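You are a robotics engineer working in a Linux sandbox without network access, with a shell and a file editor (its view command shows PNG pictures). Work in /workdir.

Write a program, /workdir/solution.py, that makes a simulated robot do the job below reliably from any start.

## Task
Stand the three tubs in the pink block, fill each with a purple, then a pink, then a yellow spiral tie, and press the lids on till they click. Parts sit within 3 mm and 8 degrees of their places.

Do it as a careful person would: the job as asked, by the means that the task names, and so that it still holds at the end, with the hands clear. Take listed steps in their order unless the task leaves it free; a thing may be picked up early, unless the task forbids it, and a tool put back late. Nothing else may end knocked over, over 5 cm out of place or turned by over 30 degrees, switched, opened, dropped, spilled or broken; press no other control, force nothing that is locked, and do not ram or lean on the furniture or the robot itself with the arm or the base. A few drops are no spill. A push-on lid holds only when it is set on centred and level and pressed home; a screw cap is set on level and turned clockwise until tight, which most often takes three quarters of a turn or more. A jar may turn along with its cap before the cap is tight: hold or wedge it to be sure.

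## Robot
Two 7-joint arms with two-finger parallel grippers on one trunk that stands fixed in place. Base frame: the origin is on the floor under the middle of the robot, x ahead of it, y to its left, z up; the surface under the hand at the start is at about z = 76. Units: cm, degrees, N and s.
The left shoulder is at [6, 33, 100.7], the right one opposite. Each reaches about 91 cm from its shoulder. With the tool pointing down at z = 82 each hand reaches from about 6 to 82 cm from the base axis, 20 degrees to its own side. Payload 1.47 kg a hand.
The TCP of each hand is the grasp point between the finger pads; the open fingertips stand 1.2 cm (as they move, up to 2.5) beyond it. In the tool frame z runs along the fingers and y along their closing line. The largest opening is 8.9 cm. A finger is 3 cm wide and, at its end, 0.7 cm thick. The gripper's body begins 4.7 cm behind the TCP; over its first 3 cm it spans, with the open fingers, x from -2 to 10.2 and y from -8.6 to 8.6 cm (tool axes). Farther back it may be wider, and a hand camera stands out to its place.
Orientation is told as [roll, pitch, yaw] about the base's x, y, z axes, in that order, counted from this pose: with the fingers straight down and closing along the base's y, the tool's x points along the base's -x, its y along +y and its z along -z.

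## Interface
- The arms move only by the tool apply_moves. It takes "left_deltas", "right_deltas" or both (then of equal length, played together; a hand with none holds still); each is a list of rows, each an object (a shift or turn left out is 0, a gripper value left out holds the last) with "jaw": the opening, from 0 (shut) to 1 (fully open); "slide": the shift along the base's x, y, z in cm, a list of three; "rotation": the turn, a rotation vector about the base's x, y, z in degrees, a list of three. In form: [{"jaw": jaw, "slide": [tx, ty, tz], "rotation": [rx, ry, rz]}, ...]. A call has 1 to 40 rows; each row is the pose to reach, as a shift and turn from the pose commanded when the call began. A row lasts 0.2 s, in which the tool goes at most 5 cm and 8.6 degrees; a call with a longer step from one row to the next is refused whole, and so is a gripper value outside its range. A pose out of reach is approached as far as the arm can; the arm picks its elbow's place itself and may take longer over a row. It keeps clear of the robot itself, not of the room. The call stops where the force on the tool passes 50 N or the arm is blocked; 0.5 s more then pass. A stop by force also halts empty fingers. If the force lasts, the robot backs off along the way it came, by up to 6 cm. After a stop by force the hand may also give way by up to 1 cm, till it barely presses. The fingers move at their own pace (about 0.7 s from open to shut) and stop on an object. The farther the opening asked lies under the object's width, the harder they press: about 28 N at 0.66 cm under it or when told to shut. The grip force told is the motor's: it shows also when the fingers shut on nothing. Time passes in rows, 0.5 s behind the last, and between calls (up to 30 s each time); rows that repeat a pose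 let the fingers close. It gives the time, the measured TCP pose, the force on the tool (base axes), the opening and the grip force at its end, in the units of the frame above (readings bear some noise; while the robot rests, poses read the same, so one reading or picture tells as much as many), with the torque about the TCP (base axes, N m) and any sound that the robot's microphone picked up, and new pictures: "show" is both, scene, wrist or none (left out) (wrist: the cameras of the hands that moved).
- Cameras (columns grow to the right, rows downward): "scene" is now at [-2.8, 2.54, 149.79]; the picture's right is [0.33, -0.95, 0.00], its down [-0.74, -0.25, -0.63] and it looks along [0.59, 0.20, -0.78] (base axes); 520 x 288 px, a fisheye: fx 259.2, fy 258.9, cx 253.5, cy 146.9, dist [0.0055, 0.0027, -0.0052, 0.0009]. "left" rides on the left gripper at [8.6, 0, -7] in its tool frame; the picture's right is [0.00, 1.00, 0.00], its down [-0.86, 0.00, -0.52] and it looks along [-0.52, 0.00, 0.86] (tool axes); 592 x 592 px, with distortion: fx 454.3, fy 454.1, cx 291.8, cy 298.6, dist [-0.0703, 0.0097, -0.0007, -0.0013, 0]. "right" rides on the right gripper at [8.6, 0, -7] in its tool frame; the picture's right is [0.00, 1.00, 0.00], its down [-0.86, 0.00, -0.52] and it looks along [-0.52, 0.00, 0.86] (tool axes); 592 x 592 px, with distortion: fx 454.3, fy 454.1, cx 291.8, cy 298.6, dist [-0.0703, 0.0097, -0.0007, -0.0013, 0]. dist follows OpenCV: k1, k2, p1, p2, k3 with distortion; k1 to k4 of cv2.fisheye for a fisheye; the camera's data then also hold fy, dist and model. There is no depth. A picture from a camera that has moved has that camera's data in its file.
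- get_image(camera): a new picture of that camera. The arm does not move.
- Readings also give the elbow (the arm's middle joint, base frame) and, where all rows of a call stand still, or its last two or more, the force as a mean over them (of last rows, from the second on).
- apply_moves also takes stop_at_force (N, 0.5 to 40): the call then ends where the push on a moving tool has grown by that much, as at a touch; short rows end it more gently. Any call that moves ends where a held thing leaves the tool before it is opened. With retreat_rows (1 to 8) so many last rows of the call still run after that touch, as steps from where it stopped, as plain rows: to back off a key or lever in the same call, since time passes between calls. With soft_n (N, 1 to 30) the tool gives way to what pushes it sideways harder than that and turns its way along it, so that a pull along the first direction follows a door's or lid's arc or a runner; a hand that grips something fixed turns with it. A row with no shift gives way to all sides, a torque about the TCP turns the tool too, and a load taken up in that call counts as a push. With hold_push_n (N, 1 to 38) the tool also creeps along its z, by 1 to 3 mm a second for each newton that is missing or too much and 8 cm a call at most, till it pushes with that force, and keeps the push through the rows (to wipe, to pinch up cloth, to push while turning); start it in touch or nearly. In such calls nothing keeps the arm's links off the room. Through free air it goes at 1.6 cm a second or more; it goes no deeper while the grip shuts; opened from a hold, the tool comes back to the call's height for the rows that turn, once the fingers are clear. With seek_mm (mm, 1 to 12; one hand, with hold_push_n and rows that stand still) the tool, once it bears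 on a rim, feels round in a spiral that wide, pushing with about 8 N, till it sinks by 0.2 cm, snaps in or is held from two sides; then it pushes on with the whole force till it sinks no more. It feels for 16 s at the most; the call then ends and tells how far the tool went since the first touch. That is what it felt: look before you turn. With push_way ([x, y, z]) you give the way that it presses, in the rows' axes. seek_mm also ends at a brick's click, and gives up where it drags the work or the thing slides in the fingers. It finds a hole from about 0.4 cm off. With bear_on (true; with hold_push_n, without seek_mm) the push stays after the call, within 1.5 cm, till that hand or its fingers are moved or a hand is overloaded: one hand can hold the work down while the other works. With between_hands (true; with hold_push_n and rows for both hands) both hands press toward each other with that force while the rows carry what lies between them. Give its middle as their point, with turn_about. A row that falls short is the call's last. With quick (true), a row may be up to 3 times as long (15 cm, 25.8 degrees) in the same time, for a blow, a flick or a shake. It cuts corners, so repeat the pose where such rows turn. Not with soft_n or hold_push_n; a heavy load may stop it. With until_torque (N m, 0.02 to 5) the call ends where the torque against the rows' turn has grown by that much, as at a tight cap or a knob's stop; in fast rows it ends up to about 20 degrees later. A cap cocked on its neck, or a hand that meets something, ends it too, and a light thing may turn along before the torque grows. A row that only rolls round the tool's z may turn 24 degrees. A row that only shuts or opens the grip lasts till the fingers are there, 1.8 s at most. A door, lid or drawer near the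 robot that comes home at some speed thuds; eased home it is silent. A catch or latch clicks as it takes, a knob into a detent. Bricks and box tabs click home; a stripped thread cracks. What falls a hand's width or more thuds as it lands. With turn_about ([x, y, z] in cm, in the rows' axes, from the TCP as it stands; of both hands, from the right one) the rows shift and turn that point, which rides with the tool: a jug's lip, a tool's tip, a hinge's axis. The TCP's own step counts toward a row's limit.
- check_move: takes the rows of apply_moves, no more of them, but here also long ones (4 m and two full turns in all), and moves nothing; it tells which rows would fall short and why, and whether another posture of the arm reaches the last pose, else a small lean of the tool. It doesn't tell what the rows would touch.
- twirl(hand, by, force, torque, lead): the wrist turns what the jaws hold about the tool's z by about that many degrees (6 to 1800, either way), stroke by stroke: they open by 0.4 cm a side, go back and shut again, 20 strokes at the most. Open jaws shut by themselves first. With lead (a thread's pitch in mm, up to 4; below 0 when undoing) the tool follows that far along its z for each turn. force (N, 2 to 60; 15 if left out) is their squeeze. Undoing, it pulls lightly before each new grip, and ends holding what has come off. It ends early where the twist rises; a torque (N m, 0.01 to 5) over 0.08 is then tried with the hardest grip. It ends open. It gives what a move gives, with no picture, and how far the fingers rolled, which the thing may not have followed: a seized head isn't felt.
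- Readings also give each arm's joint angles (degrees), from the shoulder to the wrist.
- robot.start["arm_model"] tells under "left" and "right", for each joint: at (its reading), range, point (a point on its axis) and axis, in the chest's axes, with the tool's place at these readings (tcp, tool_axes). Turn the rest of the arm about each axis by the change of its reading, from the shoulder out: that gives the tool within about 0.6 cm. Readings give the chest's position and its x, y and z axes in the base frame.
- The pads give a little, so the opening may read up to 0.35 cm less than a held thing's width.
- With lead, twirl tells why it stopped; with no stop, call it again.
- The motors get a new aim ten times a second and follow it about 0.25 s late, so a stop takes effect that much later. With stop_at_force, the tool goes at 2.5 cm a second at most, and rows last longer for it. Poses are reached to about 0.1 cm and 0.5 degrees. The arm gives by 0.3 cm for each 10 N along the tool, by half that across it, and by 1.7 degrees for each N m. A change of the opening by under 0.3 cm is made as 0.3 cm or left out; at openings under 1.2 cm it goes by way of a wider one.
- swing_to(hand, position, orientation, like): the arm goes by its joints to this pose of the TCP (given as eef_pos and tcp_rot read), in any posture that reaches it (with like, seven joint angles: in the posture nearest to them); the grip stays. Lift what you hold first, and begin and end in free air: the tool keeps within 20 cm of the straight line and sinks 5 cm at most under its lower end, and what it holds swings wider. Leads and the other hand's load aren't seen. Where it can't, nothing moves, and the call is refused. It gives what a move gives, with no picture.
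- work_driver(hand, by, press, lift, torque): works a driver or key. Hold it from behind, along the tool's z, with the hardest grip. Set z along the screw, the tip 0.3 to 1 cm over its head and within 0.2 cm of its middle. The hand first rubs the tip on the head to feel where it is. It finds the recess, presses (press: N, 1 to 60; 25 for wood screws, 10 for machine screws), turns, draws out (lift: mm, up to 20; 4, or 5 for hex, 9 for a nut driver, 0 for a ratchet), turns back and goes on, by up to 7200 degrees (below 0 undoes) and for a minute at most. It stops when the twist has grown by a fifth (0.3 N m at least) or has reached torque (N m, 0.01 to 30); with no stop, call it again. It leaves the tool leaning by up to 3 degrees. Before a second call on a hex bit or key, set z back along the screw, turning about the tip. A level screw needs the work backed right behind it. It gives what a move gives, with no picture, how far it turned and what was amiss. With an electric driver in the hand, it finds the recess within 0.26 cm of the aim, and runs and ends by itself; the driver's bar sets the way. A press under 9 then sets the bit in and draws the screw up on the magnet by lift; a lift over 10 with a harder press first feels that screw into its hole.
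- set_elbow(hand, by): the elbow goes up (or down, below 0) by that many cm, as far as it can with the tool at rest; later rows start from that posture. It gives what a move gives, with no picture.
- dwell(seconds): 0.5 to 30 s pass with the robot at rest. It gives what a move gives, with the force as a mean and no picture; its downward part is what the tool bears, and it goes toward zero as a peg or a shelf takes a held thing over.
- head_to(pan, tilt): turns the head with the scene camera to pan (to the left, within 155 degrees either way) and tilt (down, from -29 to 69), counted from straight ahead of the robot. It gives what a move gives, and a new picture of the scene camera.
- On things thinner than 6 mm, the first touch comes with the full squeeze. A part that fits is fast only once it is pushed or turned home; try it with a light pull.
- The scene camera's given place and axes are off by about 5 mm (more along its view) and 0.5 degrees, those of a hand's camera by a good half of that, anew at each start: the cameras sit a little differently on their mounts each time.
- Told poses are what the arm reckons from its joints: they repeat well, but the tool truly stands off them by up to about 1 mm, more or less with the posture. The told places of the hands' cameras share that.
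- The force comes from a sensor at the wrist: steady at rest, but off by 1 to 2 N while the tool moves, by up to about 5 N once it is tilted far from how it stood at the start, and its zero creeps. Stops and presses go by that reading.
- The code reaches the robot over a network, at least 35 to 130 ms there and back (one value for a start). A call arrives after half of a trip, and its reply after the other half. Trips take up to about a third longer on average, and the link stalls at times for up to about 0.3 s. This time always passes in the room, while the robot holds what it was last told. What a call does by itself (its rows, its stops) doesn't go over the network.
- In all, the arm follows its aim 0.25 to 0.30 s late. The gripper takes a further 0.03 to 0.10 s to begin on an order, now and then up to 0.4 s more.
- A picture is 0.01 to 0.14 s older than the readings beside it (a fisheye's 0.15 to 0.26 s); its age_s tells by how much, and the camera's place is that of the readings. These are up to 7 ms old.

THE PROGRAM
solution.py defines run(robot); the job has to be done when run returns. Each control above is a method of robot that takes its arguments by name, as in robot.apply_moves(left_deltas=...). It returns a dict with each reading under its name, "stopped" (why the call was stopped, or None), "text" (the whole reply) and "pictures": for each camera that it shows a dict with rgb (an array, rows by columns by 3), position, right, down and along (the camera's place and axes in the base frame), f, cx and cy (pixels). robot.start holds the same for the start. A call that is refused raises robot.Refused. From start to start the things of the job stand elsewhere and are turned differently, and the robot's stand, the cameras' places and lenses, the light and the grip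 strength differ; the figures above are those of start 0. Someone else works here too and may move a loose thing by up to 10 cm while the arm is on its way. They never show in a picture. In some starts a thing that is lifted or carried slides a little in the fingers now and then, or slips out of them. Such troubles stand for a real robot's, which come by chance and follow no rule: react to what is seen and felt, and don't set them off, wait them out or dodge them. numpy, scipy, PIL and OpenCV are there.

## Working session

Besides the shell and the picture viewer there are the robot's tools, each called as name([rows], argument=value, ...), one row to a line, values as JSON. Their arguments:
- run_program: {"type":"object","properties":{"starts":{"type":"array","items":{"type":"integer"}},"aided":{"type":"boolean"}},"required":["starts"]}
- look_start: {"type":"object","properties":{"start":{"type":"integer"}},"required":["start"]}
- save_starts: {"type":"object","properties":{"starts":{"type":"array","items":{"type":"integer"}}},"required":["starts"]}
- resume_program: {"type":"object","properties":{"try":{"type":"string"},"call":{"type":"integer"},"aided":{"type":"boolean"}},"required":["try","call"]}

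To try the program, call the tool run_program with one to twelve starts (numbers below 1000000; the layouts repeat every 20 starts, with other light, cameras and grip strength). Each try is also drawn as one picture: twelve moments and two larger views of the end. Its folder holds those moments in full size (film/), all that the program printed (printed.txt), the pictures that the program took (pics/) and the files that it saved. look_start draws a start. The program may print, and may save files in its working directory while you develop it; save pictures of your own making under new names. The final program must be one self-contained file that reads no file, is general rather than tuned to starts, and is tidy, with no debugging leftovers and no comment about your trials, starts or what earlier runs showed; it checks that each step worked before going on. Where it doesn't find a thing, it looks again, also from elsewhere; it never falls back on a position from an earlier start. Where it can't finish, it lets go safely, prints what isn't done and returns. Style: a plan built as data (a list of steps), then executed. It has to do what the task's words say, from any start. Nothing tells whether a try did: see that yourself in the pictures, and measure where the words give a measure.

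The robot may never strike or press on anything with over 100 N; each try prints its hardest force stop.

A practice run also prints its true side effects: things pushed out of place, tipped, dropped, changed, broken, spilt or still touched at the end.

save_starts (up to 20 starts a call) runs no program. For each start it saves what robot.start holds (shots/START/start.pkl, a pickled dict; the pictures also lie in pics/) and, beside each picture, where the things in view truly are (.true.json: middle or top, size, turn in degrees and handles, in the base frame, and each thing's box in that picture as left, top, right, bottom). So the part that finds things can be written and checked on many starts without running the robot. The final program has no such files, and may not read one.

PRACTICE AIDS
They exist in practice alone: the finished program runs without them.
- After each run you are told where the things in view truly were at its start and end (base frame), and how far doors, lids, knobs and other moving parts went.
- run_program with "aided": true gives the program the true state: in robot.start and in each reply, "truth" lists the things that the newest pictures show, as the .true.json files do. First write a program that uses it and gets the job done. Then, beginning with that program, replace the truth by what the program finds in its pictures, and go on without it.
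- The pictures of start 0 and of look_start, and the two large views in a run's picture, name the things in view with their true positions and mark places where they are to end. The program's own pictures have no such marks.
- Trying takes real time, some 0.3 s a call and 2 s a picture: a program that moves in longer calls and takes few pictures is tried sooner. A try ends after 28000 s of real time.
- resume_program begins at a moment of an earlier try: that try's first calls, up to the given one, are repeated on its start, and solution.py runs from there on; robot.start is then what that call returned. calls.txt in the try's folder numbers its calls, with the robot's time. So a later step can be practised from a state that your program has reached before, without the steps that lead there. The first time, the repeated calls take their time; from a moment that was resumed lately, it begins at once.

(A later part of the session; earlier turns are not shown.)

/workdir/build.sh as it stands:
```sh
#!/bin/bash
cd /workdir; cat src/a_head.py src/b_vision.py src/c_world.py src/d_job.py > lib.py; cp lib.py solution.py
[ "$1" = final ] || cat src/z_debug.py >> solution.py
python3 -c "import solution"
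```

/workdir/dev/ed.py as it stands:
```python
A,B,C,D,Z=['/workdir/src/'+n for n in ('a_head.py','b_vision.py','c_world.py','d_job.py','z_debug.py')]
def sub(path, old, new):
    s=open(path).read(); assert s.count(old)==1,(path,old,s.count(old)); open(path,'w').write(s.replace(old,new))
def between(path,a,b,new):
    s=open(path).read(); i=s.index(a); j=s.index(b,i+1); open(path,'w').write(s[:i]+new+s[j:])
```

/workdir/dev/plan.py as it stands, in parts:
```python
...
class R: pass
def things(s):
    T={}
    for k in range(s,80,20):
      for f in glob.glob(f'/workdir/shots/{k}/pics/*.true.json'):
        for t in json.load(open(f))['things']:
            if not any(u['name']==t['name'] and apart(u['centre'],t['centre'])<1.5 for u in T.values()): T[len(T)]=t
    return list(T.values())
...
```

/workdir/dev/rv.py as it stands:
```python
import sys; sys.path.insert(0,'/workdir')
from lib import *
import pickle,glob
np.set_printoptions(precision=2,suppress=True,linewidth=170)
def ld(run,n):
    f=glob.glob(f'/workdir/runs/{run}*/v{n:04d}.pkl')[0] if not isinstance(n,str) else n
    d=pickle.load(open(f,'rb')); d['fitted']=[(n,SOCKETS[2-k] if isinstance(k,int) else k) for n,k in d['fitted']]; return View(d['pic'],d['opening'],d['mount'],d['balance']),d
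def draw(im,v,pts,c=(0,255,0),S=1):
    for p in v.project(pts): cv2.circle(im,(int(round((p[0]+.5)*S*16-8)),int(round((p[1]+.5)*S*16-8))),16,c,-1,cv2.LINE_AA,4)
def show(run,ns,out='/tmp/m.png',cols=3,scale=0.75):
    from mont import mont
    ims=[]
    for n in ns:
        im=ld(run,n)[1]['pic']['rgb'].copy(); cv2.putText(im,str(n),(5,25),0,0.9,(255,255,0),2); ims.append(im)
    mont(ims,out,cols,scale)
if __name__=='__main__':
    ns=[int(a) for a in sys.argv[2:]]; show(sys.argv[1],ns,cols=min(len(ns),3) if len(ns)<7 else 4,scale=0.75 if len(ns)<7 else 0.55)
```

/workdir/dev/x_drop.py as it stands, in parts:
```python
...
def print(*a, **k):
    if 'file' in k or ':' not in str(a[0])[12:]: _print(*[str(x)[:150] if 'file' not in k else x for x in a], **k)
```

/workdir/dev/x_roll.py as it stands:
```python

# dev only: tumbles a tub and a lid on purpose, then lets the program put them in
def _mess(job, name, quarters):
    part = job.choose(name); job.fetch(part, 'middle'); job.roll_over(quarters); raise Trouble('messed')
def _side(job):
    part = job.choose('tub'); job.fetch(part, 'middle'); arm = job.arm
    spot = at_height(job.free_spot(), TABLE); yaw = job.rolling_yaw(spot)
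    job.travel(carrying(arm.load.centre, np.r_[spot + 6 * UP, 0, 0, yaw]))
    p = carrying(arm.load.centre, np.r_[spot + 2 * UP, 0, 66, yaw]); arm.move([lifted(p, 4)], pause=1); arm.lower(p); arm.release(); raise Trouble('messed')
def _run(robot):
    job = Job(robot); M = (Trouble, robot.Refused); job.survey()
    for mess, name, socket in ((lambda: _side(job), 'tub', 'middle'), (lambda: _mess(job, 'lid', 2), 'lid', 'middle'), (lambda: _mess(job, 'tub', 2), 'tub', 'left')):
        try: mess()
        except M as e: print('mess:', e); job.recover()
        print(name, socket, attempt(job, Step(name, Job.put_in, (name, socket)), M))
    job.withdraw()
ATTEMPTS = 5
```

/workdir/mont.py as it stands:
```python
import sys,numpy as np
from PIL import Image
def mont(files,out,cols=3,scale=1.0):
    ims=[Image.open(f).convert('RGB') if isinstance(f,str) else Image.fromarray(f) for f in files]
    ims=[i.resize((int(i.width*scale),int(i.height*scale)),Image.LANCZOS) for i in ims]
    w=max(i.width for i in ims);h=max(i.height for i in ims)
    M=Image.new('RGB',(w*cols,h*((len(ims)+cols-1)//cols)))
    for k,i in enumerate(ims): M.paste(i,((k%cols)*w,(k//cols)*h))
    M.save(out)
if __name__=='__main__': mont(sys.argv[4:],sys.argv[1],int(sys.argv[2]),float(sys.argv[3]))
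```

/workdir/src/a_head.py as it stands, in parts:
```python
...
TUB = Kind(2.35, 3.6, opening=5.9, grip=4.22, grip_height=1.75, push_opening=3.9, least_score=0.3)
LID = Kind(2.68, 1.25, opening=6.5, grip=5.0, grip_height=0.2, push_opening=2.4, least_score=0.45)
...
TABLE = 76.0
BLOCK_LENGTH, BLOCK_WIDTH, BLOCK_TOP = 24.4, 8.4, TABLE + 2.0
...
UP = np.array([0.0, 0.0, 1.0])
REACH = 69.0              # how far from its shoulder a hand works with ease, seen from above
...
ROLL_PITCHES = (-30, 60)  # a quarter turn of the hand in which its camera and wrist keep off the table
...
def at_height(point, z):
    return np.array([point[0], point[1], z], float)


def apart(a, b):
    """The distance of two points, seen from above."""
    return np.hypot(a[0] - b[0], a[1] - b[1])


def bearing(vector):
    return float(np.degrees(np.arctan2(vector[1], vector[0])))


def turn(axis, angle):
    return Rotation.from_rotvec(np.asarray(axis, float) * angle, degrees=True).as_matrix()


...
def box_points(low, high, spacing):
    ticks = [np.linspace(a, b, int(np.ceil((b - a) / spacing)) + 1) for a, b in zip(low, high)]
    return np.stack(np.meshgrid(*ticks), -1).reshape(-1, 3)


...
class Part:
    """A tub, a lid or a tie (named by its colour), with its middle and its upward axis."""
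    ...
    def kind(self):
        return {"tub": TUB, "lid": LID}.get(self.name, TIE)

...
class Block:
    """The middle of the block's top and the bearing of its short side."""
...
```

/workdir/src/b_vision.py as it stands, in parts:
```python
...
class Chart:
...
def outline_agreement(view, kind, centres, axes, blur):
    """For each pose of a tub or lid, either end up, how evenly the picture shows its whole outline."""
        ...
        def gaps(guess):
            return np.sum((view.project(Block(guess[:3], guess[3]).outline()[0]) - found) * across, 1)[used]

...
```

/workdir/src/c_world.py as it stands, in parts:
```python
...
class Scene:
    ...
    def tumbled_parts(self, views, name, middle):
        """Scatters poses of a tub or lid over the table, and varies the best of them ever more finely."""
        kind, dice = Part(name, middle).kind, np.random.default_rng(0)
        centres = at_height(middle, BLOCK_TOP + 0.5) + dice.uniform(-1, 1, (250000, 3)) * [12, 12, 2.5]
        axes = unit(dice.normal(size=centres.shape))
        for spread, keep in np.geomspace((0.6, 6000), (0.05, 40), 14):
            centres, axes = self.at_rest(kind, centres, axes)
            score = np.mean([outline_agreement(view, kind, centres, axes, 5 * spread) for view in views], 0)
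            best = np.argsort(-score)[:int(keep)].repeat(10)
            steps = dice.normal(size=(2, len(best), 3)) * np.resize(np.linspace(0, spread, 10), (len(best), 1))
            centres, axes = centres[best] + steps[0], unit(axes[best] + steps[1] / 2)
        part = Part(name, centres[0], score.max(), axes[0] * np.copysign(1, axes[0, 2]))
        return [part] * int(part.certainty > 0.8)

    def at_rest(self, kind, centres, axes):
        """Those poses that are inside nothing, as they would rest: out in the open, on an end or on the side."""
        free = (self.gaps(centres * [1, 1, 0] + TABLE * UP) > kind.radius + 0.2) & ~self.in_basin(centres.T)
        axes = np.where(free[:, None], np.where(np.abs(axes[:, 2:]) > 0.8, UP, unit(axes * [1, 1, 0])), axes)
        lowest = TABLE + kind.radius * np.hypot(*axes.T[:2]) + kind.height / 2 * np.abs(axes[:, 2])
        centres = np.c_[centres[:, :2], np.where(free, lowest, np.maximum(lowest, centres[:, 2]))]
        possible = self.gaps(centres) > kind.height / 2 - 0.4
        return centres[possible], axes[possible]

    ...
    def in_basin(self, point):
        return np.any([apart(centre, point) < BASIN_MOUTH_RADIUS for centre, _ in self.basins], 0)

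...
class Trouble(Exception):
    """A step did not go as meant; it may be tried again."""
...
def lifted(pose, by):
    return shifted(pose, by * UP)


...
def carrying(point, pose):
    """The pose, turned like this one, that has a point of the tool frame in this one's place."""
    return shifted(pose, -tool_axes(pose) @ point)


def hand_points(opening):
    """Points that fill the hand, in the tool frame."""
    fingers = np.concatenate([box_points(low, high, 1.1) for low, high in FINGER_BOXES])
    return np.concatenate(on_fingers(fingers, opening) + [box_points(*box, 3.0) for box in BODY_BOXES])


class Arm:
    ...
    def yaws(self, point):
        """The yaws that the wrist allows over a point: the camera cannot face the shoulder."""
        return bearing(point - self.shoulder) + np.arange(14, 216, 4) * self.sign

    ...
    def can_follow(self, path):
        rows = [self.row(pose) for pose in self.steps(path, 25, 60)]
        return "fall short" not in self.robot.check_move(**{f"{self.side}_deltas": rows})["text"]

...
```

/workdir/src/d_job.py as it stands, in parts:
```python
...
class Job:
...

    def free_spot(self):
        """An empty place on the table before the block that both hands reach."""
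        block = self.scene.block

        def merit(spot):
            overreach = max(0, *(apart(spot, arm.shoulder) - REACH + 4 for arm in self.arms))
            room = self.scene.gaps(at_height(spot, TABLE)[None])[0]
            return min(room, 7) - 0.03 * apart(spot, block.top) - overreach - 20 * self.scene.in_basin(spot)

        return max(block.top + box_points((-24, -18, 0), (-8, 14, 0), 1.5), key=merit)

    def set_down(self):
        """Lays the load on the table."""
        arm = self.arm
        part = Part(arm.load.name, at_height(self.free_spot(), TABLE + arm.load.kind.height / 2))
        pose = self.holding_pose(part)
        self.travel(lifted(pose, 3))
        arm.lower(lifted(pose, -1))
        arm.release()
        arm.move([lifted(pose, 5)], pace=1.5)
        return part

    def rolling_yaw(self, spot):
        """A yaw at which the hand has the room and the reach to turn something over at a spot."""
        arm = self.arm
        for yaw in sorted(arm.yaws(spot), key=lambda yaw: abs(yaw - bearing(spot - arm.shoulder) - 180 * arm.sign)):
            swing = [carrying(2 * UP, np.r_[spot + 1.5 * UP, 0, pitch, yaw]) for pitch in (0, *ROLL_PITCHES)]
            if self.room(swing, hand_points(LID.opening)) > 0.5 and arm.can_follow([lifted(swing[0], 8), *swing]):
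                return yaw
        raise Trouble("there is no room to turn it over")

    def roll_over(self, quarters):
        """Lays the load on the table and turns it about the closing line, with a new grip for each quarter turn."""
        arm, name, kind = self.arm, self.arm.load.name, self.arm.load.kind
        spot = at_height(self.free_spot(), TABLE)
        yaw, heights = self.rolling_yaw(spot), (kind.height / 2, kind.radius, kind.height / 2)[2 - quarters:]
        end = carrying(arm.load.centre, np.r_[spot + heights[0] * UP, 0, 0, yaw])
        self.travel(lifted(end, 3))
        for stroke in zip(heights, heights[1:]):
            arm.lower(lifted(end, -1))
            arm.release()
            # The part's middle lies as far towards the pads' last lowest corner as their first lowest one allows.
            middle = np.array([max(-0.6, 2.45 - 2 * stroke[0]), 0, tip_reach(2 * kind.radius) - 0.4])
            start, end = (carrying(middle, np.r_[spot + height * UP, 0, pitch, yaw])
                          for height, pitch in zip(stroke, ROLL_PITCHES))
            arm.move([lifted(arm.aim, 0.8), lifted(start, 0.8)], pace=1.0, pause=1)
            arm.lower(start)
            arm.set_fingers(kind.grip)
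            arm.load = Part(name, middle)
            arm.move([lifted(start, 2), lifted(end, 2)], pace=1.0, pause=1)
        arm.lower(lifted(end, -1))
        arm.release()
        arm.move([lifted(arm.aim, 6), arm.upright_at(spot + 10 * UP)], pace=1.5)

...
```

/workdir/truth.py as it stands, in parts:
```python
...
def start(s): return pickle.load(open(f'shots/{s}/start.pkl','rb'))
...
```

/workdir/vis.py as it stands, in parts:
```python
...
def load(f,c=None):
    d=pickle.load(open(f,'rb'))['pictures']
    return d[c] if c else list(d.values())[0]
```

View /tmp/m.png

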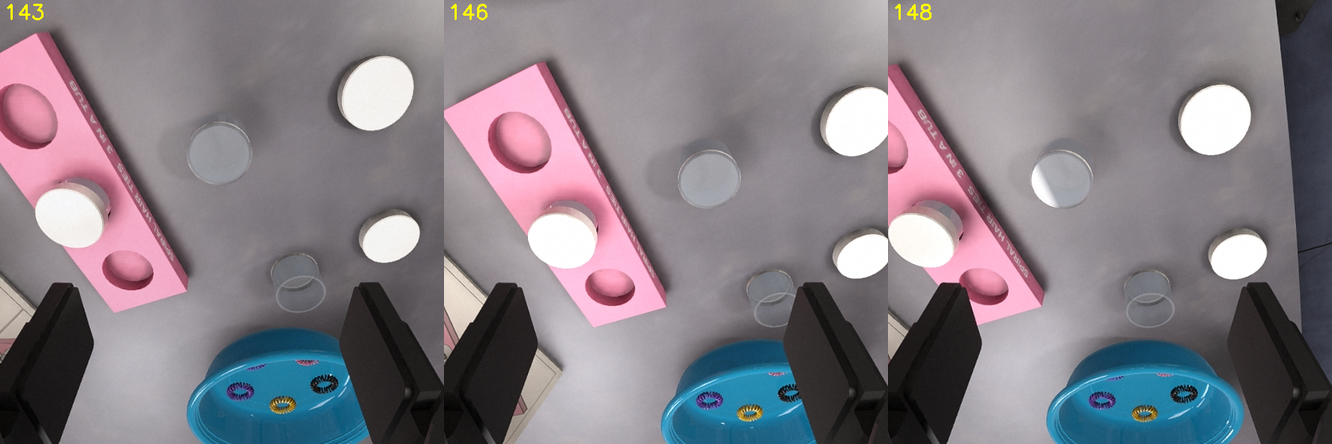

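```bash
cd /workdir && sed -n 1,40p dev/plan.py; cat > /tmp/a.py <<'E'
import sys; sys.path.insert(0,'/workdir/dev')
from rv import *
for n in (143,146,148,151,153,156,158):
    v,d=ld('019_start221',n)
    cs=np.array([43.2,13.6,77.8])+box_points((-.3,-.3,0),(.3,.3,0),0.05)
    print(n,[outline_agreement(v,TUB,cs,np.tile(UP,(len(cs),1)),b).max().round(2) for b in (3,1,0.25)])
E
python3 /tmp/a.py | sed 's/np.float[0-9]*//g'
```

```text
import sys,json,time; sys.path.insert(0,'/workdir/dev')
from rv import *
from mont import mont
class R: pass
def things(s):
    T={}
    for k in range(s,80,20):
      for f in glob.glob(f'/workdir/shots/{k}/pics/*.true.json'):
        for t in json.load(open(f))['things']:
            if not any(u['name']==t['name'] and apart(u['centre'],t['centre'])<1.5 for u in T.values()): T[len(T)]=t
    return list(T.values())
ims=[]
for s in map(int,sys.argv[1:]):
    r=R(); r.start=pickle.load(open(f'/workdir/shots/{s}/start.pkl','rb')); job=Job(r); sc=job.scene
    for t in things(s):
        c=np.array(t['centre'],float)
        if 'block' in t['name']: sc.block=Block(at_height(c,BLOCK_TOP),t['yaw']%180-90)
        elif 'basin' in t['name']: sc.basins.append((c[:2],1))
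        elif 'leaflet' in t['name']: y=t['yaw']%180-90; sc.card=(at_height(c,TABLE)-9.65*turn(UP,y)[:,0],y)
        elif 'hair' in t['name']: sc.loose.append(Part('pink',c))
        elif t['name']=='tie tub': sc.loose.append(Part('tub',c))
        elif t['name']=='tub lid': sc.loose.append(Part('lid',c))
    im=np.full((420,700,3),255,np.uint8); P=lambda p:(int((66-p[1])*7),int((80-p[0])*7))
    for c,_ in sc.basins: cv2.circle(im,P(c),int(11.5*7),(0,120,255),1); cv2.circle(im,P(c),int(8.7*7),(0,120,255),1)
    for p in sc.loose: cv2.circle(im,P(p.centre),int(p.kind.radius*7),(0,0,0),1)
    for p in sc.block.outline()[0]: cv2.circle(im,P(p),1,(255,100,150),-1)
    out=[]; t0=time.time()
    for name,n in (('tub',1),('pink',3),('lid',1)):
      for socket in SOCKETS*n:
        ps=[p for p in sc.loose if p.name==name]
        if not ps: continue
        part=min(ps,key=lambda p:p.centre[1]*(-1 if name=='pink' and socket=='left' else 1)); goal=sc.block.socket(socket)
        arm=job.arm=min(job.arms,key=lambda a:max(apart(part.centre,a.shoulder),apart(goal,a.shoulder)))
        pose=job.grip_poses(part,1.2,(0,-.5,.5))[0]; room=job.room([pose],hand_points(part.kind.opening),part.centre); hem=job.hemmed_in(part,pose)
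        sc.loose.remove(part); arm.aim=lifted(pose,1.5); arm.load=Part(name,(part.centre-pose[:3])@tool_axes(pose)); arm.reply={f'{arm.side}_opening':2*part.kind.radius}
        g=raised_to(job.holding_pose(Part(name,at_height(goal,81))),RIM_TOP+3.4); path=job.route(arm,g)
        pts=[arm.aim]+path; col={'tub':(0,160,0),'pink':(255,0,0),'lid':(0,0,255)}[name]
        for a,b in zip(pts,pts[1:]): cv2.line(im,P(a),P(b),col,1,cv2.LINE_AA)
        out.append(f"{name[0]}{room:.1f}{'H' if hem else ''}/{path[0][2]:.0f}{'D' if len(path)>4 else ''}")
        if name!='pink': sc.fitted.append((name,socket))
143 [(0.15), (0.19), (0.19)]
146 [(0.16), (0.19), (0.21)]
148 [(0.16), (0.22), (0.25)]
151 [(0.13), (0.16), (0.18)]
153 [(0.16), (0.22), (0.23)]
156 [(0.11), (0.17), (0.21)]
158 [(0.08), (0.11), (0.14)]
```

```bash
cd /workdir && cat > /tmp/e.py <<'E'
import sys; sys.path.insert(0,'/workdir/dev')
from ed import *
sub(C, '''            best = np.argsort(-score)[:int(keep)].repeat(10)''', '''            score += 0.08 * self.in_the_open(kind, centres)
            best = np.argsort(-score)[:int(keep)].repeat(10)''')
sub(C, '''    def at_rest(self, kind, centres, axes):
        """Those poses that are inside nothing, as they would rest: out in the open, on an end or on the side."""
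        free = (self.gaps(centres * [1, 1, 0] + TABLE * UP) > kind.radius + 0.2) & ~self.in_basin(centres.T)
''', '''    def in_the_open(self, kind, centres):
        """At which of these places a part has nothing to lean on, and no other edges about it."""
        return (self.gaps(centres * [1, 1, 0] + TABLE * UP) > kind.radius + 0.2) & ~self.in_basin(centres.T)

    def at_rest(self, kind, centres, axes):
        """Those poses that are inside nothing, as they would rest: in the open, on an end or on the side."""
        free = self.in_the_open(kind, centres)
''')
between(D, '    def free_spot(', '    def set_down(', '''    def free_spots(self):
        """Places on the table before the block: first the empty ones that both hands reach."""
        middle = at_height(self.scene.block.top, TABLE)

        def merit(spot):
            overreach = max(0, *(apart(spot, arm.shoulder) - REACH + 4 for arm in self.arms))
            room = self.scene.gaps(spot[None])[0]
            return min(room, 7) - 0.03 * apart(spot, middle) - overreach - 20 * self.scene.in_basin(spot)

        return sorted(middle + box_points((-24, -18, 0), (-8, 14, 0), 1.5), key=merit, reverse=True)

''')
sub(D, 'at_height(self.free_spot(), TABLE + arm.load.kind.height / 2))', 'self.free_spots()[0] + arm.load.kind.height / 2 * UP)')
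between(D, '    def rolling_yaw(', '    def roll_over(', '''    def rolling_place(self):
        """A spot and a yaw at which the hand has the room and the reach to turn its load over."""
        arm, points = self.arm, hand_points(LID.opening)
        for spot in self.free_spots():
            for yaw in arm.yaws(spot)[::-2]:
                swing = [carrying(2 * UP, np.r_[spot + 1.5 * UP, 0, pitch, yaw]) for pitch in (0, *ROLL_PITCHES)]
                if self.room(swing, points) > 0.5 and arm.can_follow([lifted(swing[0], 8), *swing]):
                    return spot, yaw
        raise Trouble("there is no room to turn it over")

''')
sub(D, '''        spot = at_height(self.free_spot(), TABLE)
        yaw, heights = self.rolling_yaw(spot), (kind.height / 2, kind.radius, kind.height / 2)[2 - quarters:]
''', '''        spot, yaw = self.rolling_place()
        heights = (kind.height / 2, kind.radius, kind.height / 2)[2 - quarters:]
''')
sub(Z,'rolling_yaw','rolling_place')
E
python3 /tmp/e.py && ./build.sh && cat > /tmp/a.py <<'E'
import sys,time; sys.argv=sys.argv[:1]; sys.path.insert(0,'/workdir/dev')
src=open('/workdir/dev/plan.py').read()
exec(src[:src.index('ims=[]')])
for s in range(20):
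    r=R(); r.start=pickle.load(open(f'/workdir/shots/{s}/start.pkl','rb')); job=Job(r); sc=job.scene
    for t in things(s):
        c=np.array(t['centre'],float)
        if 'block' in t['name']: sc.block=Block(at_height(c,BLOCK_TOP),t['yaw']%180-90)
        elif 'basin' in t['name']: sc.basins.append((c[:2],1))
        elif 'leaflet' in t['name']: y=t['yaw']%180-90; sc.card=(at_height(c,TABLE)-9.65*turn(UP,y)[:,0],y)
        elif 'hair' in t['name']: sc.loose.append(Part('pink',c))
        elif t['name']=='tie tub': sc.loose.append(Part('tub',c))
        elif t['name']=='tub lid': sc.loose.append(Part('lid',c))
    sc.loose.remove(min((p for p in sc.loose if p.name=='tub'),key=lambda p:p.centre[1])); out=[]
    for arm in job.arms:
        job.arm=arm; arm.can_follow=lambda p:True; t=time.time()
        try: sp,y=job.rolling_place(); out.append(f'{(sp-sc.block.top)[:2].round()} yaw {y:.0f} rel {(y-bearing(sp-arm.shoulder))*arm.sign:.0f} {time.time()-t:.1f}s')
        except Trouble: out.append('NONE')
    print(s,*out,sep=' | ')
E
python3 /tmp/a.py
```

```text
0 | [-18.  -5.] yaw -113 rel 166 1.1s | [-12.  -9.] yaw 153 rel 182 0.2s
1 | [-20.   7.] yaw -153 rel 214 0.6s | [-18.   5.] yaw 191 rel 214 0.3s
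2 | [-24. -18.] yaw -164 rel 214 0.7s | [-24. -18.] yaw 55 rel 110 0.8s
3 | [-14. -14.] yaw -126 rel 174 0.3s | [-15. -17.] yaw 48 rel 94 0.5s
4 | [-20. -12.] yaw -160 rel 214 0.4s | [-23. -12.] yaw 170 rel 214 0.6s
5 | [-17.  -5.] yaw -37 rel 94 0.9s | [-12.  -9.] yaw 150 rel 190 0.4s
6 | [-24. -11.] yaw -163 rel 214 0.3s | [-23.  -9.] yaw 64 rel 110 0.6s
7 | [-24. -18.] yaw -164 rel 214 0.2s | [-24. -17.] yaw 166 rel 214 0.4s
8 | [-14.  -9.] yaw -36 rel 86 0.6s | [-12.  -5.] yaw 61 rel 94 0.3s
9 | [-24.  -5.] yaw -148 rel 214 0.2s | [-24.  -5.] yaw 162 rel 214 0.3s
10 | [-24.  -1.] yaw -153 rel 214 0.5s | [-24.  -1.] yaw 192 rel 214 0.5s
11 | [-11.  -1.] yaw -99 rel 150 0.5s | [-11.  -8.] yaw 144 rel 182 0.6s
12 | [-21.   4.] yaw -155 rel 214 1.3s | [-21.  -5.] yaw 161 rel 198 0.5s
13 | [-11. -12.] yaw -31 rel 78 0.4s | [ -8. -15.] yaw 169 rel 206 0.5s
14 | [-12. -11.] yaw -30 rel 70 0.4s | [-12. -12.] yaw 165 rel 198 0.4s
15 | [-15.  -8.] yaw -138 rel 190 0.7s | [-15.  -8.] yaw 157 rel 198 0.7s
16 | [-24.  -6.] yaw -104 rel 166 0.4s | [-24.  -6.] yaw 174 rel 214 0.3s
17 | [-21.   4.] yaw -152 rel 214 0.3s | [-21.   4.] yaw 193 rel 214 0.3s
18 | [-17.  -6.] yaw -35 rel 94 0.6s | [-12.  -9.] yaw 149 rel 182 0.3s
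19 | [-11.  -6.] yaw -60 rel 110 0.4s | [-11.  -8.] yaw 144 rel 182 0.4s
```

```bash
cd /workdir && sed -i 's/spot = at_height(job.free_spot(), TABLE); yaw = job.rolling_yaw(spot)/spot, yaw = job.rolling_place()/' dev/x_roll.py && ./build.sh && cat dev/x_roll.py >> solution.py && python3 -c "import solution"
```

```text
(no output)
```

run_program(starts=[222,224,229,233], aided=true)

```text
start 222: the program ran to its end; ended at 685 s after 396 calls; force stops 0; side effects: none; picture: runs/020_start222/film.png
truly, at the start (base frame, cm): counter display block middle [55.1, 15.0, 77.0], turned -98.0 degrees; tie tub middle [41.9, 27.2, 77.8], turned 104.0 degrees; spiral hair tie middle [46.7, 41.3, 76.9], turned 80.0 degrees; spiral hair tie middle [53.3, -8.4, 76.9], turned 113.0 degrees; spiral hair tie middle [47.6, 52.3, 76.9], turned 114.0 degrees; tie tub middle [43.1, 18.9, 77.8], turned -70.0 degrees; spiral hair tie middle [44.1, -14.4, 76.9], turned 136.0 degrees; spiral hair tie middle [40.5, 43.9, 76.9], turned 137.0 degrees; spiral hair tie middle [55.1, -15.0, 76.9], turned 170.0 degrees; tie tub middle [43.1, 7.0, 77.8], turned 121.0 degrees; spiral hair tie middle [51.2, 46.4, 76.9], turned 160.0 degrees; spiral hair tie middle [49.4, -18.7, 76.9], turned -167.0 degrees; spiral hair tie middle [46.5, -8.1, 76.9], turned -150.0 degrees; tub lid middle [32.5, 24.8, 76.6], turned -134.0 degrees; tub lid middle [32.7, 15.2, 76.6], turned 82.0 degrees; tub lid middle [31.4, 6.2, 76.6], turned -67.0 degrees
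truly, at the end (base frame, cm): 
mess: messed
tub: it lay askew
tub: it lay askew
tub middle True
mess: it slipped out of the fingers
lid: it slipped out of the fingers
lid: it slipped out of the fingers
lid: it slipped out of the fingers
lid: it slipped out of the fingers
lid: it slipped out of the fingers
lid middle False
mess: messed
tub: it is no longer where it was seen
tub: it is no longer where it was seen
tub: it is no longer where it was seen
tub: it is no longer where it was seen
tub: it is no longer where it was seen
tub left False

start 224: the program crashed; ended at 203 s after 119 calls; force stops 0; side effects: none; picture: runs/020_start224/film.png
truly, at the start (base frame, cm): counter display block middle [54.8, 19.6, 77.0], turned -91.0 degrees; tie tub middle [45.1, 25.3, 77.8], turned 125.0 degrees; spiral hair tie middle [48.1, 42.4, 76.9], turned 88.0 degrees; spiral hair tie middle [49.1, -7.2, 76.9], turned 98.0 degrees; spiral hair tie middle [47.5, 53.4, 76.9], turned 122.0 degrees; tie tub middle [34.1, 14.3, 77.8], turned -64.0 degrees; spiral hair tie middle [38.6, -10.6, 76.9], turned 121.0 degrees; spiral hair tie middle [41.5, 44.1, 76.9], turned 145.0 degrees; spiral hair tie middle [49.2, -14.0, 76.9], turned 155.0 degrees; tie tub middle [42.6, 15.8, 77.8], turned 81.0 degrees; spiral hair tie middle [51.8, 48.1, 76.9], turned 168.0 degrees; spiral hair tie middle [42.7, -16.1, 76.9], turned 178.0 degrees; spiral hair tie middle [42.6, -5.1, 76.9], turned -165.0 degrees; tub lid middle [35.8, 25.3, 76.6], turned -54.0 degrees; tub lid middle [26.3, 35.0, 76.6], turned 178.0 degrees; tub lid middle [25.7, 14.7, 76.6], turned 9.0 degrees
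truly, at the end (base frame, cm): counter display block middle [54.8, 19.6, 77.0], turned -91.0 degrees; tie tub middle [45.1, 25.3, 77.8], turned 125.0 degrees; spiral hair tie middle [48.1, 42.4, 76.9], turned 88.0 degrees; spiral hair tie middle [47.5, 53.4, 76.9], turned 122.0 degrees; spiral hair tie middle [38.6, -10.6, 76.9], turned 121.0 degrees; spiral hair tie middle [41.5, 44.1, 76.9], turned 145.0 degrees; tie tub middle [42.6, 15.8, 77.8], turned 81.0 degrees; spiral hair tie middle [51.8, 48.1, 76.9], turned 168.0 degrees; spiral hair tie middle [42.7, -16.1, 76.9], turned 178.0 degrees; spiral hair tie middle [42.6, -5.1, 76.9], turned -165.0 degrees; tub lid middle [35.8, 25.3, 76.6], turned -54.0 degrees; tub lid middle [26.3, 35.0, 76.6], turned 178.0 degrees; tub lid middle [31.6, 8.3, 76.6], turned -34.0 degrees; second spiral tie basin middle [44.4, -10.6, 79.0], turned -99.0 degrees; first spiral tie basin middle [46.0, 47.8, 79.0], turned -92.0 degrees
mess: it is no longer where it was seen
tub middle True
mess: it slipped out of the fingers
lid: the left hand fell short
lid: the left hand fell short
lid: the left hand fell short
lid: the left hand fell short
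lid: the left hand fell short
lid middle False
mess: the left hand fell short
Traceback (most recent call last):
  File "solution.py", line 1518, in _run
    try: mess()
         ~~~~^^
  File "solution.py", line 1517, in <lambda>
    for mess, name, socket in ((lambda: _side(job), 'tub', 'middle'), (lambda: _mess(job, 'lid', 2), 'lid', 'middle'), (lambda: _mess(job, 'tub', 2), 'tub', 'left')):
                                                                                                                                ~~~~~^^^^^^^^^^^^^^^
  File "solution.py", line 1509, in _mess
    part = job.choose(name); job.fetch(part, 'middle'); job.roll_over(quarters); raise Trouble('messed')
                             ~~~~~~~~~^^^^^^^^^^^^^^^^
  File "solution.py", line 1237, in fetch
    pose = self.reachable_grip(arm, part)
  File "solution.py", line 1090, in reachable_grip
    self.use(arm)
    ~~~~~~~~^^^^^
  File "solution.py", line 1009, in use
    arm.straighten()
    ~~~~~~~~~~~~~~^^
  File "solution.py", line 914, in straighten
    self.move([raised_to(self.aim, TABLE + 16)])
    ~~~~~~~~~^^^^^^^^^^^^^^^^^^^^^^^^^^^^^^^^^^^
  File "solution.py", line 899, in move
    raise Trouble(stopped or f"the {self.side} hand fell short")
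<run_path>.Trouble: the left hand fell short

During handling of the above exception, another exception occurred:

Traceback (most recent call last):
  File "solution.py", line 1502, in run
    _run(_Spy(robot))
    ~~~~^^^^^^^^^^^^^
  File "solution.py", line 1519, in _run
    except M as e: print('mess:', e); job.recover()
                                      ~~~~~~~~~~~^^
  File "solution.py", line 1469, in g
    try: r = f(*a, **k)
             ~^^^^^^^^^
  File "solution.py", line 1384, in recover
    arm.move([above], opening=None if arm.load else FULL_OPENING, pause=1)
    ~~~~~~~~^^^^^^^^^^^^^^^^^^^^^^^^^^^^^^^^^^^^^^^^^^^^^^^^^^^^^^^^^^^^^^
  File "solution.py", line 899, in move
    raise Trouble(stopped or f"the {self.side} hand fell short")
<run_path>.Trouble: the left hand fell short

start 229: the program crashed; ended at 350 s after 201 calls; force stops 0; side effects: none; picture: runs/020_start229/film.png
truly, at the start (base frame, cm): counter display block middle [48.8, 13.4, 77.0], turned -90.0 degrees; tie tub middle [36.8, 25.3, 77.8], turned -178.0 degrees; spiral hair tie middle [39.9, -9.6, 76.9], turned 106.0 degrees; tie tub middle [39.1, 16.3, 77.8], turned -78.0 degrees; spiral hair tie middle [30.0, -14.5, 76.9], turned 129.0 degrees; spiral hair tie middle [33.7, 47.9, 76.9], turned 116.0 degrees; spiral hair tie middle [40.9, -16.4, 76.9], turned 163.0 degrees; tie tub middle [53.4, -5.5, 77.8], turned -102.0 degrees; spiral hair tie middle [34.8, -19.4, 76.9], turned -174.0 degrees; spiral hair tie middle [33.2, -8.5, 76.9], turned -157.0 degrees; tub lid middle [27.1, 24.9, 76.6], turned -1.0 degrees; tub lid middle [29.4, 17.0, 76.6], turned -90.0 degrees; tub lid middle [34.6, 4.2, 76.6], turned -106.0 degrees; second spiral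 tie basin middle [35.8, -13.7, 79.0], turned -91.0 degrees; leaflet middle [76.5, 13.0, 89.3], turned -107.0 degrees; first spiral tie basin middle [39.4, 48.9, 79.0], turned -121.0 degrees
truly, at the end (base frame, cm): counter display block middle [48.8, 13.4, 77.0], turned -90.0 degrees; tie tub middle [36.8, 25.3, 77.8], turned -178.0 degrees; spiral hair tie middle [39.9, -9.6, 76.9], turned 106.0 degrees; tie tub middle [39.1, 16.3, 77.8], turned -78.0 degrees; spiral hair tie middle [30.0, -14.5, 76.9], turned 129.0 degrees; spiral hair tie middle [40.9, -16.4, 76.9], turned 163.0 degrees; tie tub middle [48.8, 13.5, 78.4], turned -127.0 degrees; spiral hair tie middle [34.8, -19.4, 76.9], turned -174.0 degrees; spiral hair tie middle [33.2, -8.5, 76.9], turned -157.0 degrees; tub lid middle [27.1, 24.9, 76.6], turned -1.0 degrees; tub lid middle [29.4, 17.0, 76.6], turned -90.0 degrees; tub lid middle [35.0, 5.4, 76.6], turned 44.0 degrees; second spiral tie basin middle [35.8, -13.7, 79.0], turned -91.0 degrees; first spiral tie basin middle [39.4, 48.9, 79.0], turned -121.0 degrees; leaflet middle [76.5, 13.0, 89.3], turned -107.0 degrees
mess: messed
tub: it lay askew
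tub: it is no longer where it was seen
tub middle True
mess: it slipped out of the fingers
lid: it slipped out of the fingers
lid: it slipped out of the fingers
lid: the left hand fell short
lid: the left hand fell short
lid: the left hand fell short
lid middle False
mess: the left hand fell short
Traceback (most recent call last):
  File "solution.py", line 1518, in _run
    try: mess()
         ~~~~^^
  File "solution.py", line 1517, in <lambda>
    for mess, name, socket in ((lambda: _side(job), 'tub', 'middle'), (lambda: _mess(job, 'lid', 2), 'lid', 'middle'), (lambda: _mess(job, 'tub', 2), 'tub', 'left')):
                                                                                                                                ~~~~~^^^^^^^^^^^^^^^
  File "solution.py", line 1509, in _mess
    part = job.choose(name); job.fetch(part, 'middle'); job.roll_over(quarters); raise Trouble('messed')
                             ~~~~~~~~~^^^^^^^^^^^^^^^^
  File "solution.py", line 1237, in fetch
    pose = self.reachable_grip(arm, part)
  File "solution.py", line 1090, in reachable_grip
    self.use(arm)
    ~~~~~~~~^^^^^
  File "solution.py", line 1009, in use
    arm.straighten()
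    ~~~~~~~~~~~~~~^^
  File "solution.py", line 914, in straighten
    self.move([raised_to(self.aim, TABLE + 16)])
    ~~~~~~~~~^^^^^^^^^^^^^^^^^^^^^^^^^^^^^^^^^^^
  File "solution.py", line 899, in move
    raise Trouble(stopped or f"the {self.side} hand fell short")
<run_path>.Trouble: the left hand fell short

During handling of the above exception, another exception occurred:

Traceback (most recent call last):
  File "solution.py", line 1502, in run
    _run(_Spy(robot))
    ~~~~^^^^^^^^^^^^^
  File "solution.py", line 1519, in _run
    except M as e: print('mess:', e); job.recover()
                                      ~~~~~~~~~~~^^
  File "solution.py", line 1469, in g
    try: r = f(*a, **k)
             ~^^^^^^^^^
  File "solution.py", line 1382, in recover
    arm.move([raised_to(arm.aim, TABLE + 12)], pace=1.5)
    ~~~~~~~~^^^^^^^^^^^^^^^^^^^^^^^^^^^^^^^^^^^^^^^^^^^^
  File "solution.py", line 899, in move
    raise Trouble(stopped or f"the {self.side} hand fell short")
<run_path>.Trouble: the left hand fell short

start 233: the program ran to its end; ended at 635 s after 332 calls; force stops 0; side effects: none; picture: runs/020_start233/film.png
truly, at the start (base frame, cm): counter display block middle [53.4, 18.9, 77.0], turned -73.0 degrees; tie tub middle [36.0, 25.2, 77.8], turned -90.0 degrees; spiral hair tie middle [46.1, 43.5, 76.9], turned 90.0 degrees; spiral hair tie middle [41.3, -11.2, 76.9], turned 106.0 degrees; tie tub middle [38.4, 16.1, 77.8], turned -89.0 degrees; spiral hair tie middle [31.4, -16.1, 76.9], turned 129.0 degrees; spiral hair tie middle [42.3, -17.9, 76.9], turned 163.0 degrees; tie tub middle [55.3, -4.1, 77.8], turned 27.0 degrees; spiral hair tie middle [49.7, 49.3, 76.9], turned 170.0 degrees; spiral hair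 tie middle [36.2, -21.0, 76.9], turned -174.0 degrees; spiral hair tie middle [34.6, -10.0, 76.9], turned -157.0 degrees; tub lid middle [25.8, 30.2, 76.6], turned -130.0 degrees; tub lid middle [29.2, 15.6, 76.6], turned 103.0 degrees; tub lid middle [29.9, 7.2, 76.6], turned 87.0 degrees; second spiral tie basin middle [37.2, -15.2, 79.0], turned -91.0 degrees; leaflet middle [75.8, 12.2, 89.3], turned -84.0 degrees
truly, at the end (base frame, cm): 
mess: messed
tub middle True
mess: it slipped out of the fingers
lid: it slipped out of the fingers
lid: it caught on the edge
lid: it slipped out of the fingers
lid: it slipped out of the fingers
lid: it slipped out of the fingers
lid middle False
mess: messed
tub: it is no longer where it was seen
tub: it could not be gripped where it lay
tub: it could not be gripped where it lay
tub: it could not be gripped where it lay
tub: it could not be gripped where it lay
tub left False
```

```bash
cd /workdir && f(){ awk -F'[][ ]' -v a=$2 -v b=$3 '$2>=a && $2<=b' runs/$1/log.txt | sed 's/stopped in row [0-9]* ([a-z ]*):/STOP/; s/  */ /g; s/F \[[^]]*\]//' | cut -c1-150; }; n=$(grep ">> roll_over" runs/020_start224/log.txt | head -1 | awk -F'[][ ]' '{print $2}'); f 020_start224 $n $((n+32)); echo; grep -B14 -m1 "fell short" runs/020_start229/log.txt | sed 's/stopped in row [0-9]* ([a-z ]*):/STOP/; s/  */ /g; s/F \[[^]]*\]//' | cut -c1-150
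```

```text
[50 80.5] mv l 2 [25.9, 14.54, 79.96] [0.0, 0.2, -1.4]  o 5.47 11.3 q [ 30 -20 16 168 10 31 -146] 
[50 80.5] >> roll_over ( 2)
[51 80.5] check every row is in reach
[51 80.5] rolling_place -> ([35.15 10.26 76. ] 176.03)
[52 87.6] mv l 26 [35.26, 10.27, 81.4] [0.2, 0.0, 176.0]  o 5.47 11.0 q [ -5 -4 44 149 5 34 30] 
[53 90.8] mv l 14 [35.24, 10.28, 78.35] [0.2, 0.1, 176.0]  o 5.47 11.5 q [ -6 4 43 150 -5 28 38] STOP the force on the tool changed by as much as was 
[54 91.7] mv l 1 [35.23, 10.29, 78.46] [0.2, 0.1, 176.0]  o 5.47 11.4 q [ -6 3 43 150 -5 28 37] 
[55 92.9] mv l 2 [35.23, 10.29, 78.46] [0.2, 0.1, 176.0]  o 6.32 0.0 q [ -6 3 43 150 -5 28 37] 
[56 94.8] mv l 6 [34.99, 10.35, 79.58] [-0.4, -29.9, 176.1]  o 6.32 0.0 q [ -6 22 39 125 0 64 29] 
[57 96.0] mv l 3 [35.01, 10.25, 78.75] [-0.3, -29.9, 176.0]  o 6.32 0.1 q [ -6 24 38 125 -1 63 29] 
[58 97.3] mv l 2 [35.02, 10.25, 78.76] [-0.3, -29.9, 176.0]  o 5.47 11.3 q [ -6 24 38 125 -1 63 29] 
[59 102.7] mv l 15 [32.96, 10.46, 80.56] [-0.4, 59.9, 175.9]  o 5.47 10.9 q [132 45 -39 165 70 -35 34] 
[60 105.2] mv l 10 [32.97, 10.43, 78.38] [-0.2, 59.8, 176.1]  o 5.47 10.9 q [128 50 -34 164 66 -37 40] STOP the force on the tool changed by as much a
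[61 106.0] mv l 1 [32.97, 10.41, 78.48] [-0.4, 59.8, 176.0]  o 5.47 11.3 q [128 49 -34 164 66 -37 40] 
[62 107.3] mv l 2 [32.97, 10.41, 78.48] [-0.3, 59.8, 176.0]  o 6.32 0.1 q [128 49 -34 164 66 -37 40] 
[63 110.8] mv l 14 [36.58, 10.12, 80.74] [0.1, -29.8, 176.0]  o 6.32 0.1 q [ 86 35 -62 119 39 80 -3] 
[64 112.1] mv l 3 [36.6, 10.19, 79.95] [0.0, -29.7, 176.0]  o 6.32 0.1 q [ 85 36 -61 119 40 79 -4] 
[65 113.4] mv l 2 [36.59, 10.1, 79.94] [0.0, -29.7, 176.0]  o 4.99 0.0 q [ 85 36 -61 119 40 80 -4] 
[66 117.0] mv l 15 [33.87, 10.32, 80.01] [0.0, 60.1, 176.0]  o 4.99 0.0 q [130 47 -39 165 64 -36 39] 
[66 117.0] !! roll_over it slipped out of the fingers
[66 117.0] >> recover ()
[67 118.9] mv l 6 [33.9, 10.33, 88.0] [0.1, 60.0, 176.0]  o 4.99 0.0 q [148 30 -60 165 85 -34 4] 
[68 121.4] mv l 9 [33.91, 10.33, 95.96] [0.1, 0.4, 176.0]  o 8.88 0.1 q [155 -48 -81 114 132 -81 -95] 
[69 121.4] pic left
[69 121.4] note_block -> None
[69 121.4] >> put_in ( lid middle)
[69 121.4] >> look_down ( [ 33.89 10.35 96. 0. 0. 176.03])
[70 121.4] check every row is in reach
[71 122.8] mv l 2 [36.13, 13.7, 96.02] [0.1, 0.3, 175.9]  o 8.88 0.0 q [ 148 -47 -81 114 133 -80 -103] 
[72 122.8] pic left
[73 124.3] mv l 3 [35.61, 6.62, 95.99] [0.0, 0.2, 175.9]  o 8.88 0.0 q [166 -47 -89 104 132 -81 -98] 
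[74 124.3] pic left
[74 124.3] spot_stray -> <lid [31.82 10.7 76.62] s0.68 t0.0 err[-0.08 -0.1 0.03] ttilt 180>
[75 130.7] mv l 5 [31.77, 10.68, 81.67] [0.1, 0.2, 176.0]  o 0.0 22.9 q [160 -47 -98 129 122 -59 -86] 
[76 133.6] mv l 11 [31.81, 10.65, 79.21] [0.1, 0.2, 176.0]  o 0.0 22.4 q [ 163 -48 -102 130 119 -57 -84] 
[76 133.6] upside_down -> True
[76 133.6] >> salvage ( <lid [31.82 10.7 76.62] s1.00 t180.0 err[-0.08 -0.1 0.03] ttilt 180>)
[76 133.6] stance -> ([-0.94 -0.34 -0. ] [31.82 10.7 78.46 0. 0. 21.17])
[77 137.7] mv l 21 [31.72, 10.66, 82.04] [0.0, 0.3, 71.1]  o 7.33 0.1 q [ 160 -88 -81 133 98 -95 -176] 
[77 137.7] !! salvage the left hand fell short
[77 137.7] !! put_in the left hand fell short
[77 137.7] >> recover ()
[78 139.0] mv l 4 [31.53, 10.61, 85.76] [-0.2, 0.2, 71.6]  o 7.33 0.1 q [ 160 -82 -77 131 104 -95 -175] 
[78 139.0] !! recover the left hand fell short
[78 139.0] >> put_in ( lid middle)
[78 139.0] >> look_down ( [31.53 10.61 96. -0.2 0.2 71.6 ])
[79 139.0] check left hand would fall short: row 1, 2 (row 1: joint 6, 7 at its end (1 is at the shoulder); short by 9.9 cm and 0.0 degrees; another p
[79 139.0] >> look_down ( [21.53 10.85 96. -0.2 0.2 71.6 ])
[80 139.0] check every row is in reach
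[81 140.7] mv l 4 [24.2, 7.92, 96.05] [-0.2, 0.2, 71.6]  o 8.88 0.0 q [ 165 -60 -67 126 127 -88 -172] 
[82 140.7] pic left

[169 322.9] mv l 2 [31.97, 7.07, 78.77] [-0.1, -30.3, 153.2]  o 5.35 14.1 q [ 77 70 -64 91 -127 -92 152] 
[170 326.6] mv l 15 [30.16, 7.98, 80.56] [0.1, 59.4, 153.4]  o 5.35 13.2 q [150 77 -64 179 -3 -54 96] 
[171 328.8] mv l 10 [30.19, 8.0, 78.81] [0.2, 59.4, 153.4]  o 5.35 13.5 q [150 82 -59 177 0 -55 101] STOP the force on the tool changed by as much as 
[172 329.6] mv l 1 [30.2, 8.0, 78.93] [0.1, 59.3, 153.3]  o 5.35 14.2 q [150 82 -59 177 0 -55 100] 
[173 330.9] mv l 2 [30.2, 8.0, 78.94] [0.2, 59.3, 153.4]  o 6.33 0.1 q [150 82 -59 178 0 -55 100] 
[174 334.4] mv l 14 [33.37, 6.37, 80.8] [0.1, -29.4, 152.8]  o 6.33 0.0 q [ 74 67 -62 87 -130 -92 154] 
[175 335.6] mv l 3 [33.32, 6.35, 79.94] [0.2, -29.4, 152.8]  o 6.33 0.0 q [ 74 68 -62 87 -129 -92 154] 
[176 336.8] mv l 2 [33.32, 6.34, 79.95] [-0.2, -29.8, 153.0]  o 5.0 0.0 q [ 74 68 -62 86 -130 -92 154] 
[177 340.6] mv l 15 [30.97, 7.52, 79.9] [-0.5, 60.3, 152.6]  o 5.0 0.2 q [ 176 6 -115 169 -142 46 175] 
[177 340.6] !! roll_over it slipped out of the fingers
[177 340.6] !! salvage it slipped out of the fingers
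[177 340.6] !! put_in it slipped out of the fingers
[177 340.6] >> recover ()
[178 341.4] mv l 6 [30.99, 7.48, 79.94] [-0.5, 60.3, 152.6]  o 5.0 0.0 q [ 176 6 -115 169 -142 46 175] 
[178 341.4] !! recover the left hand fell short
```

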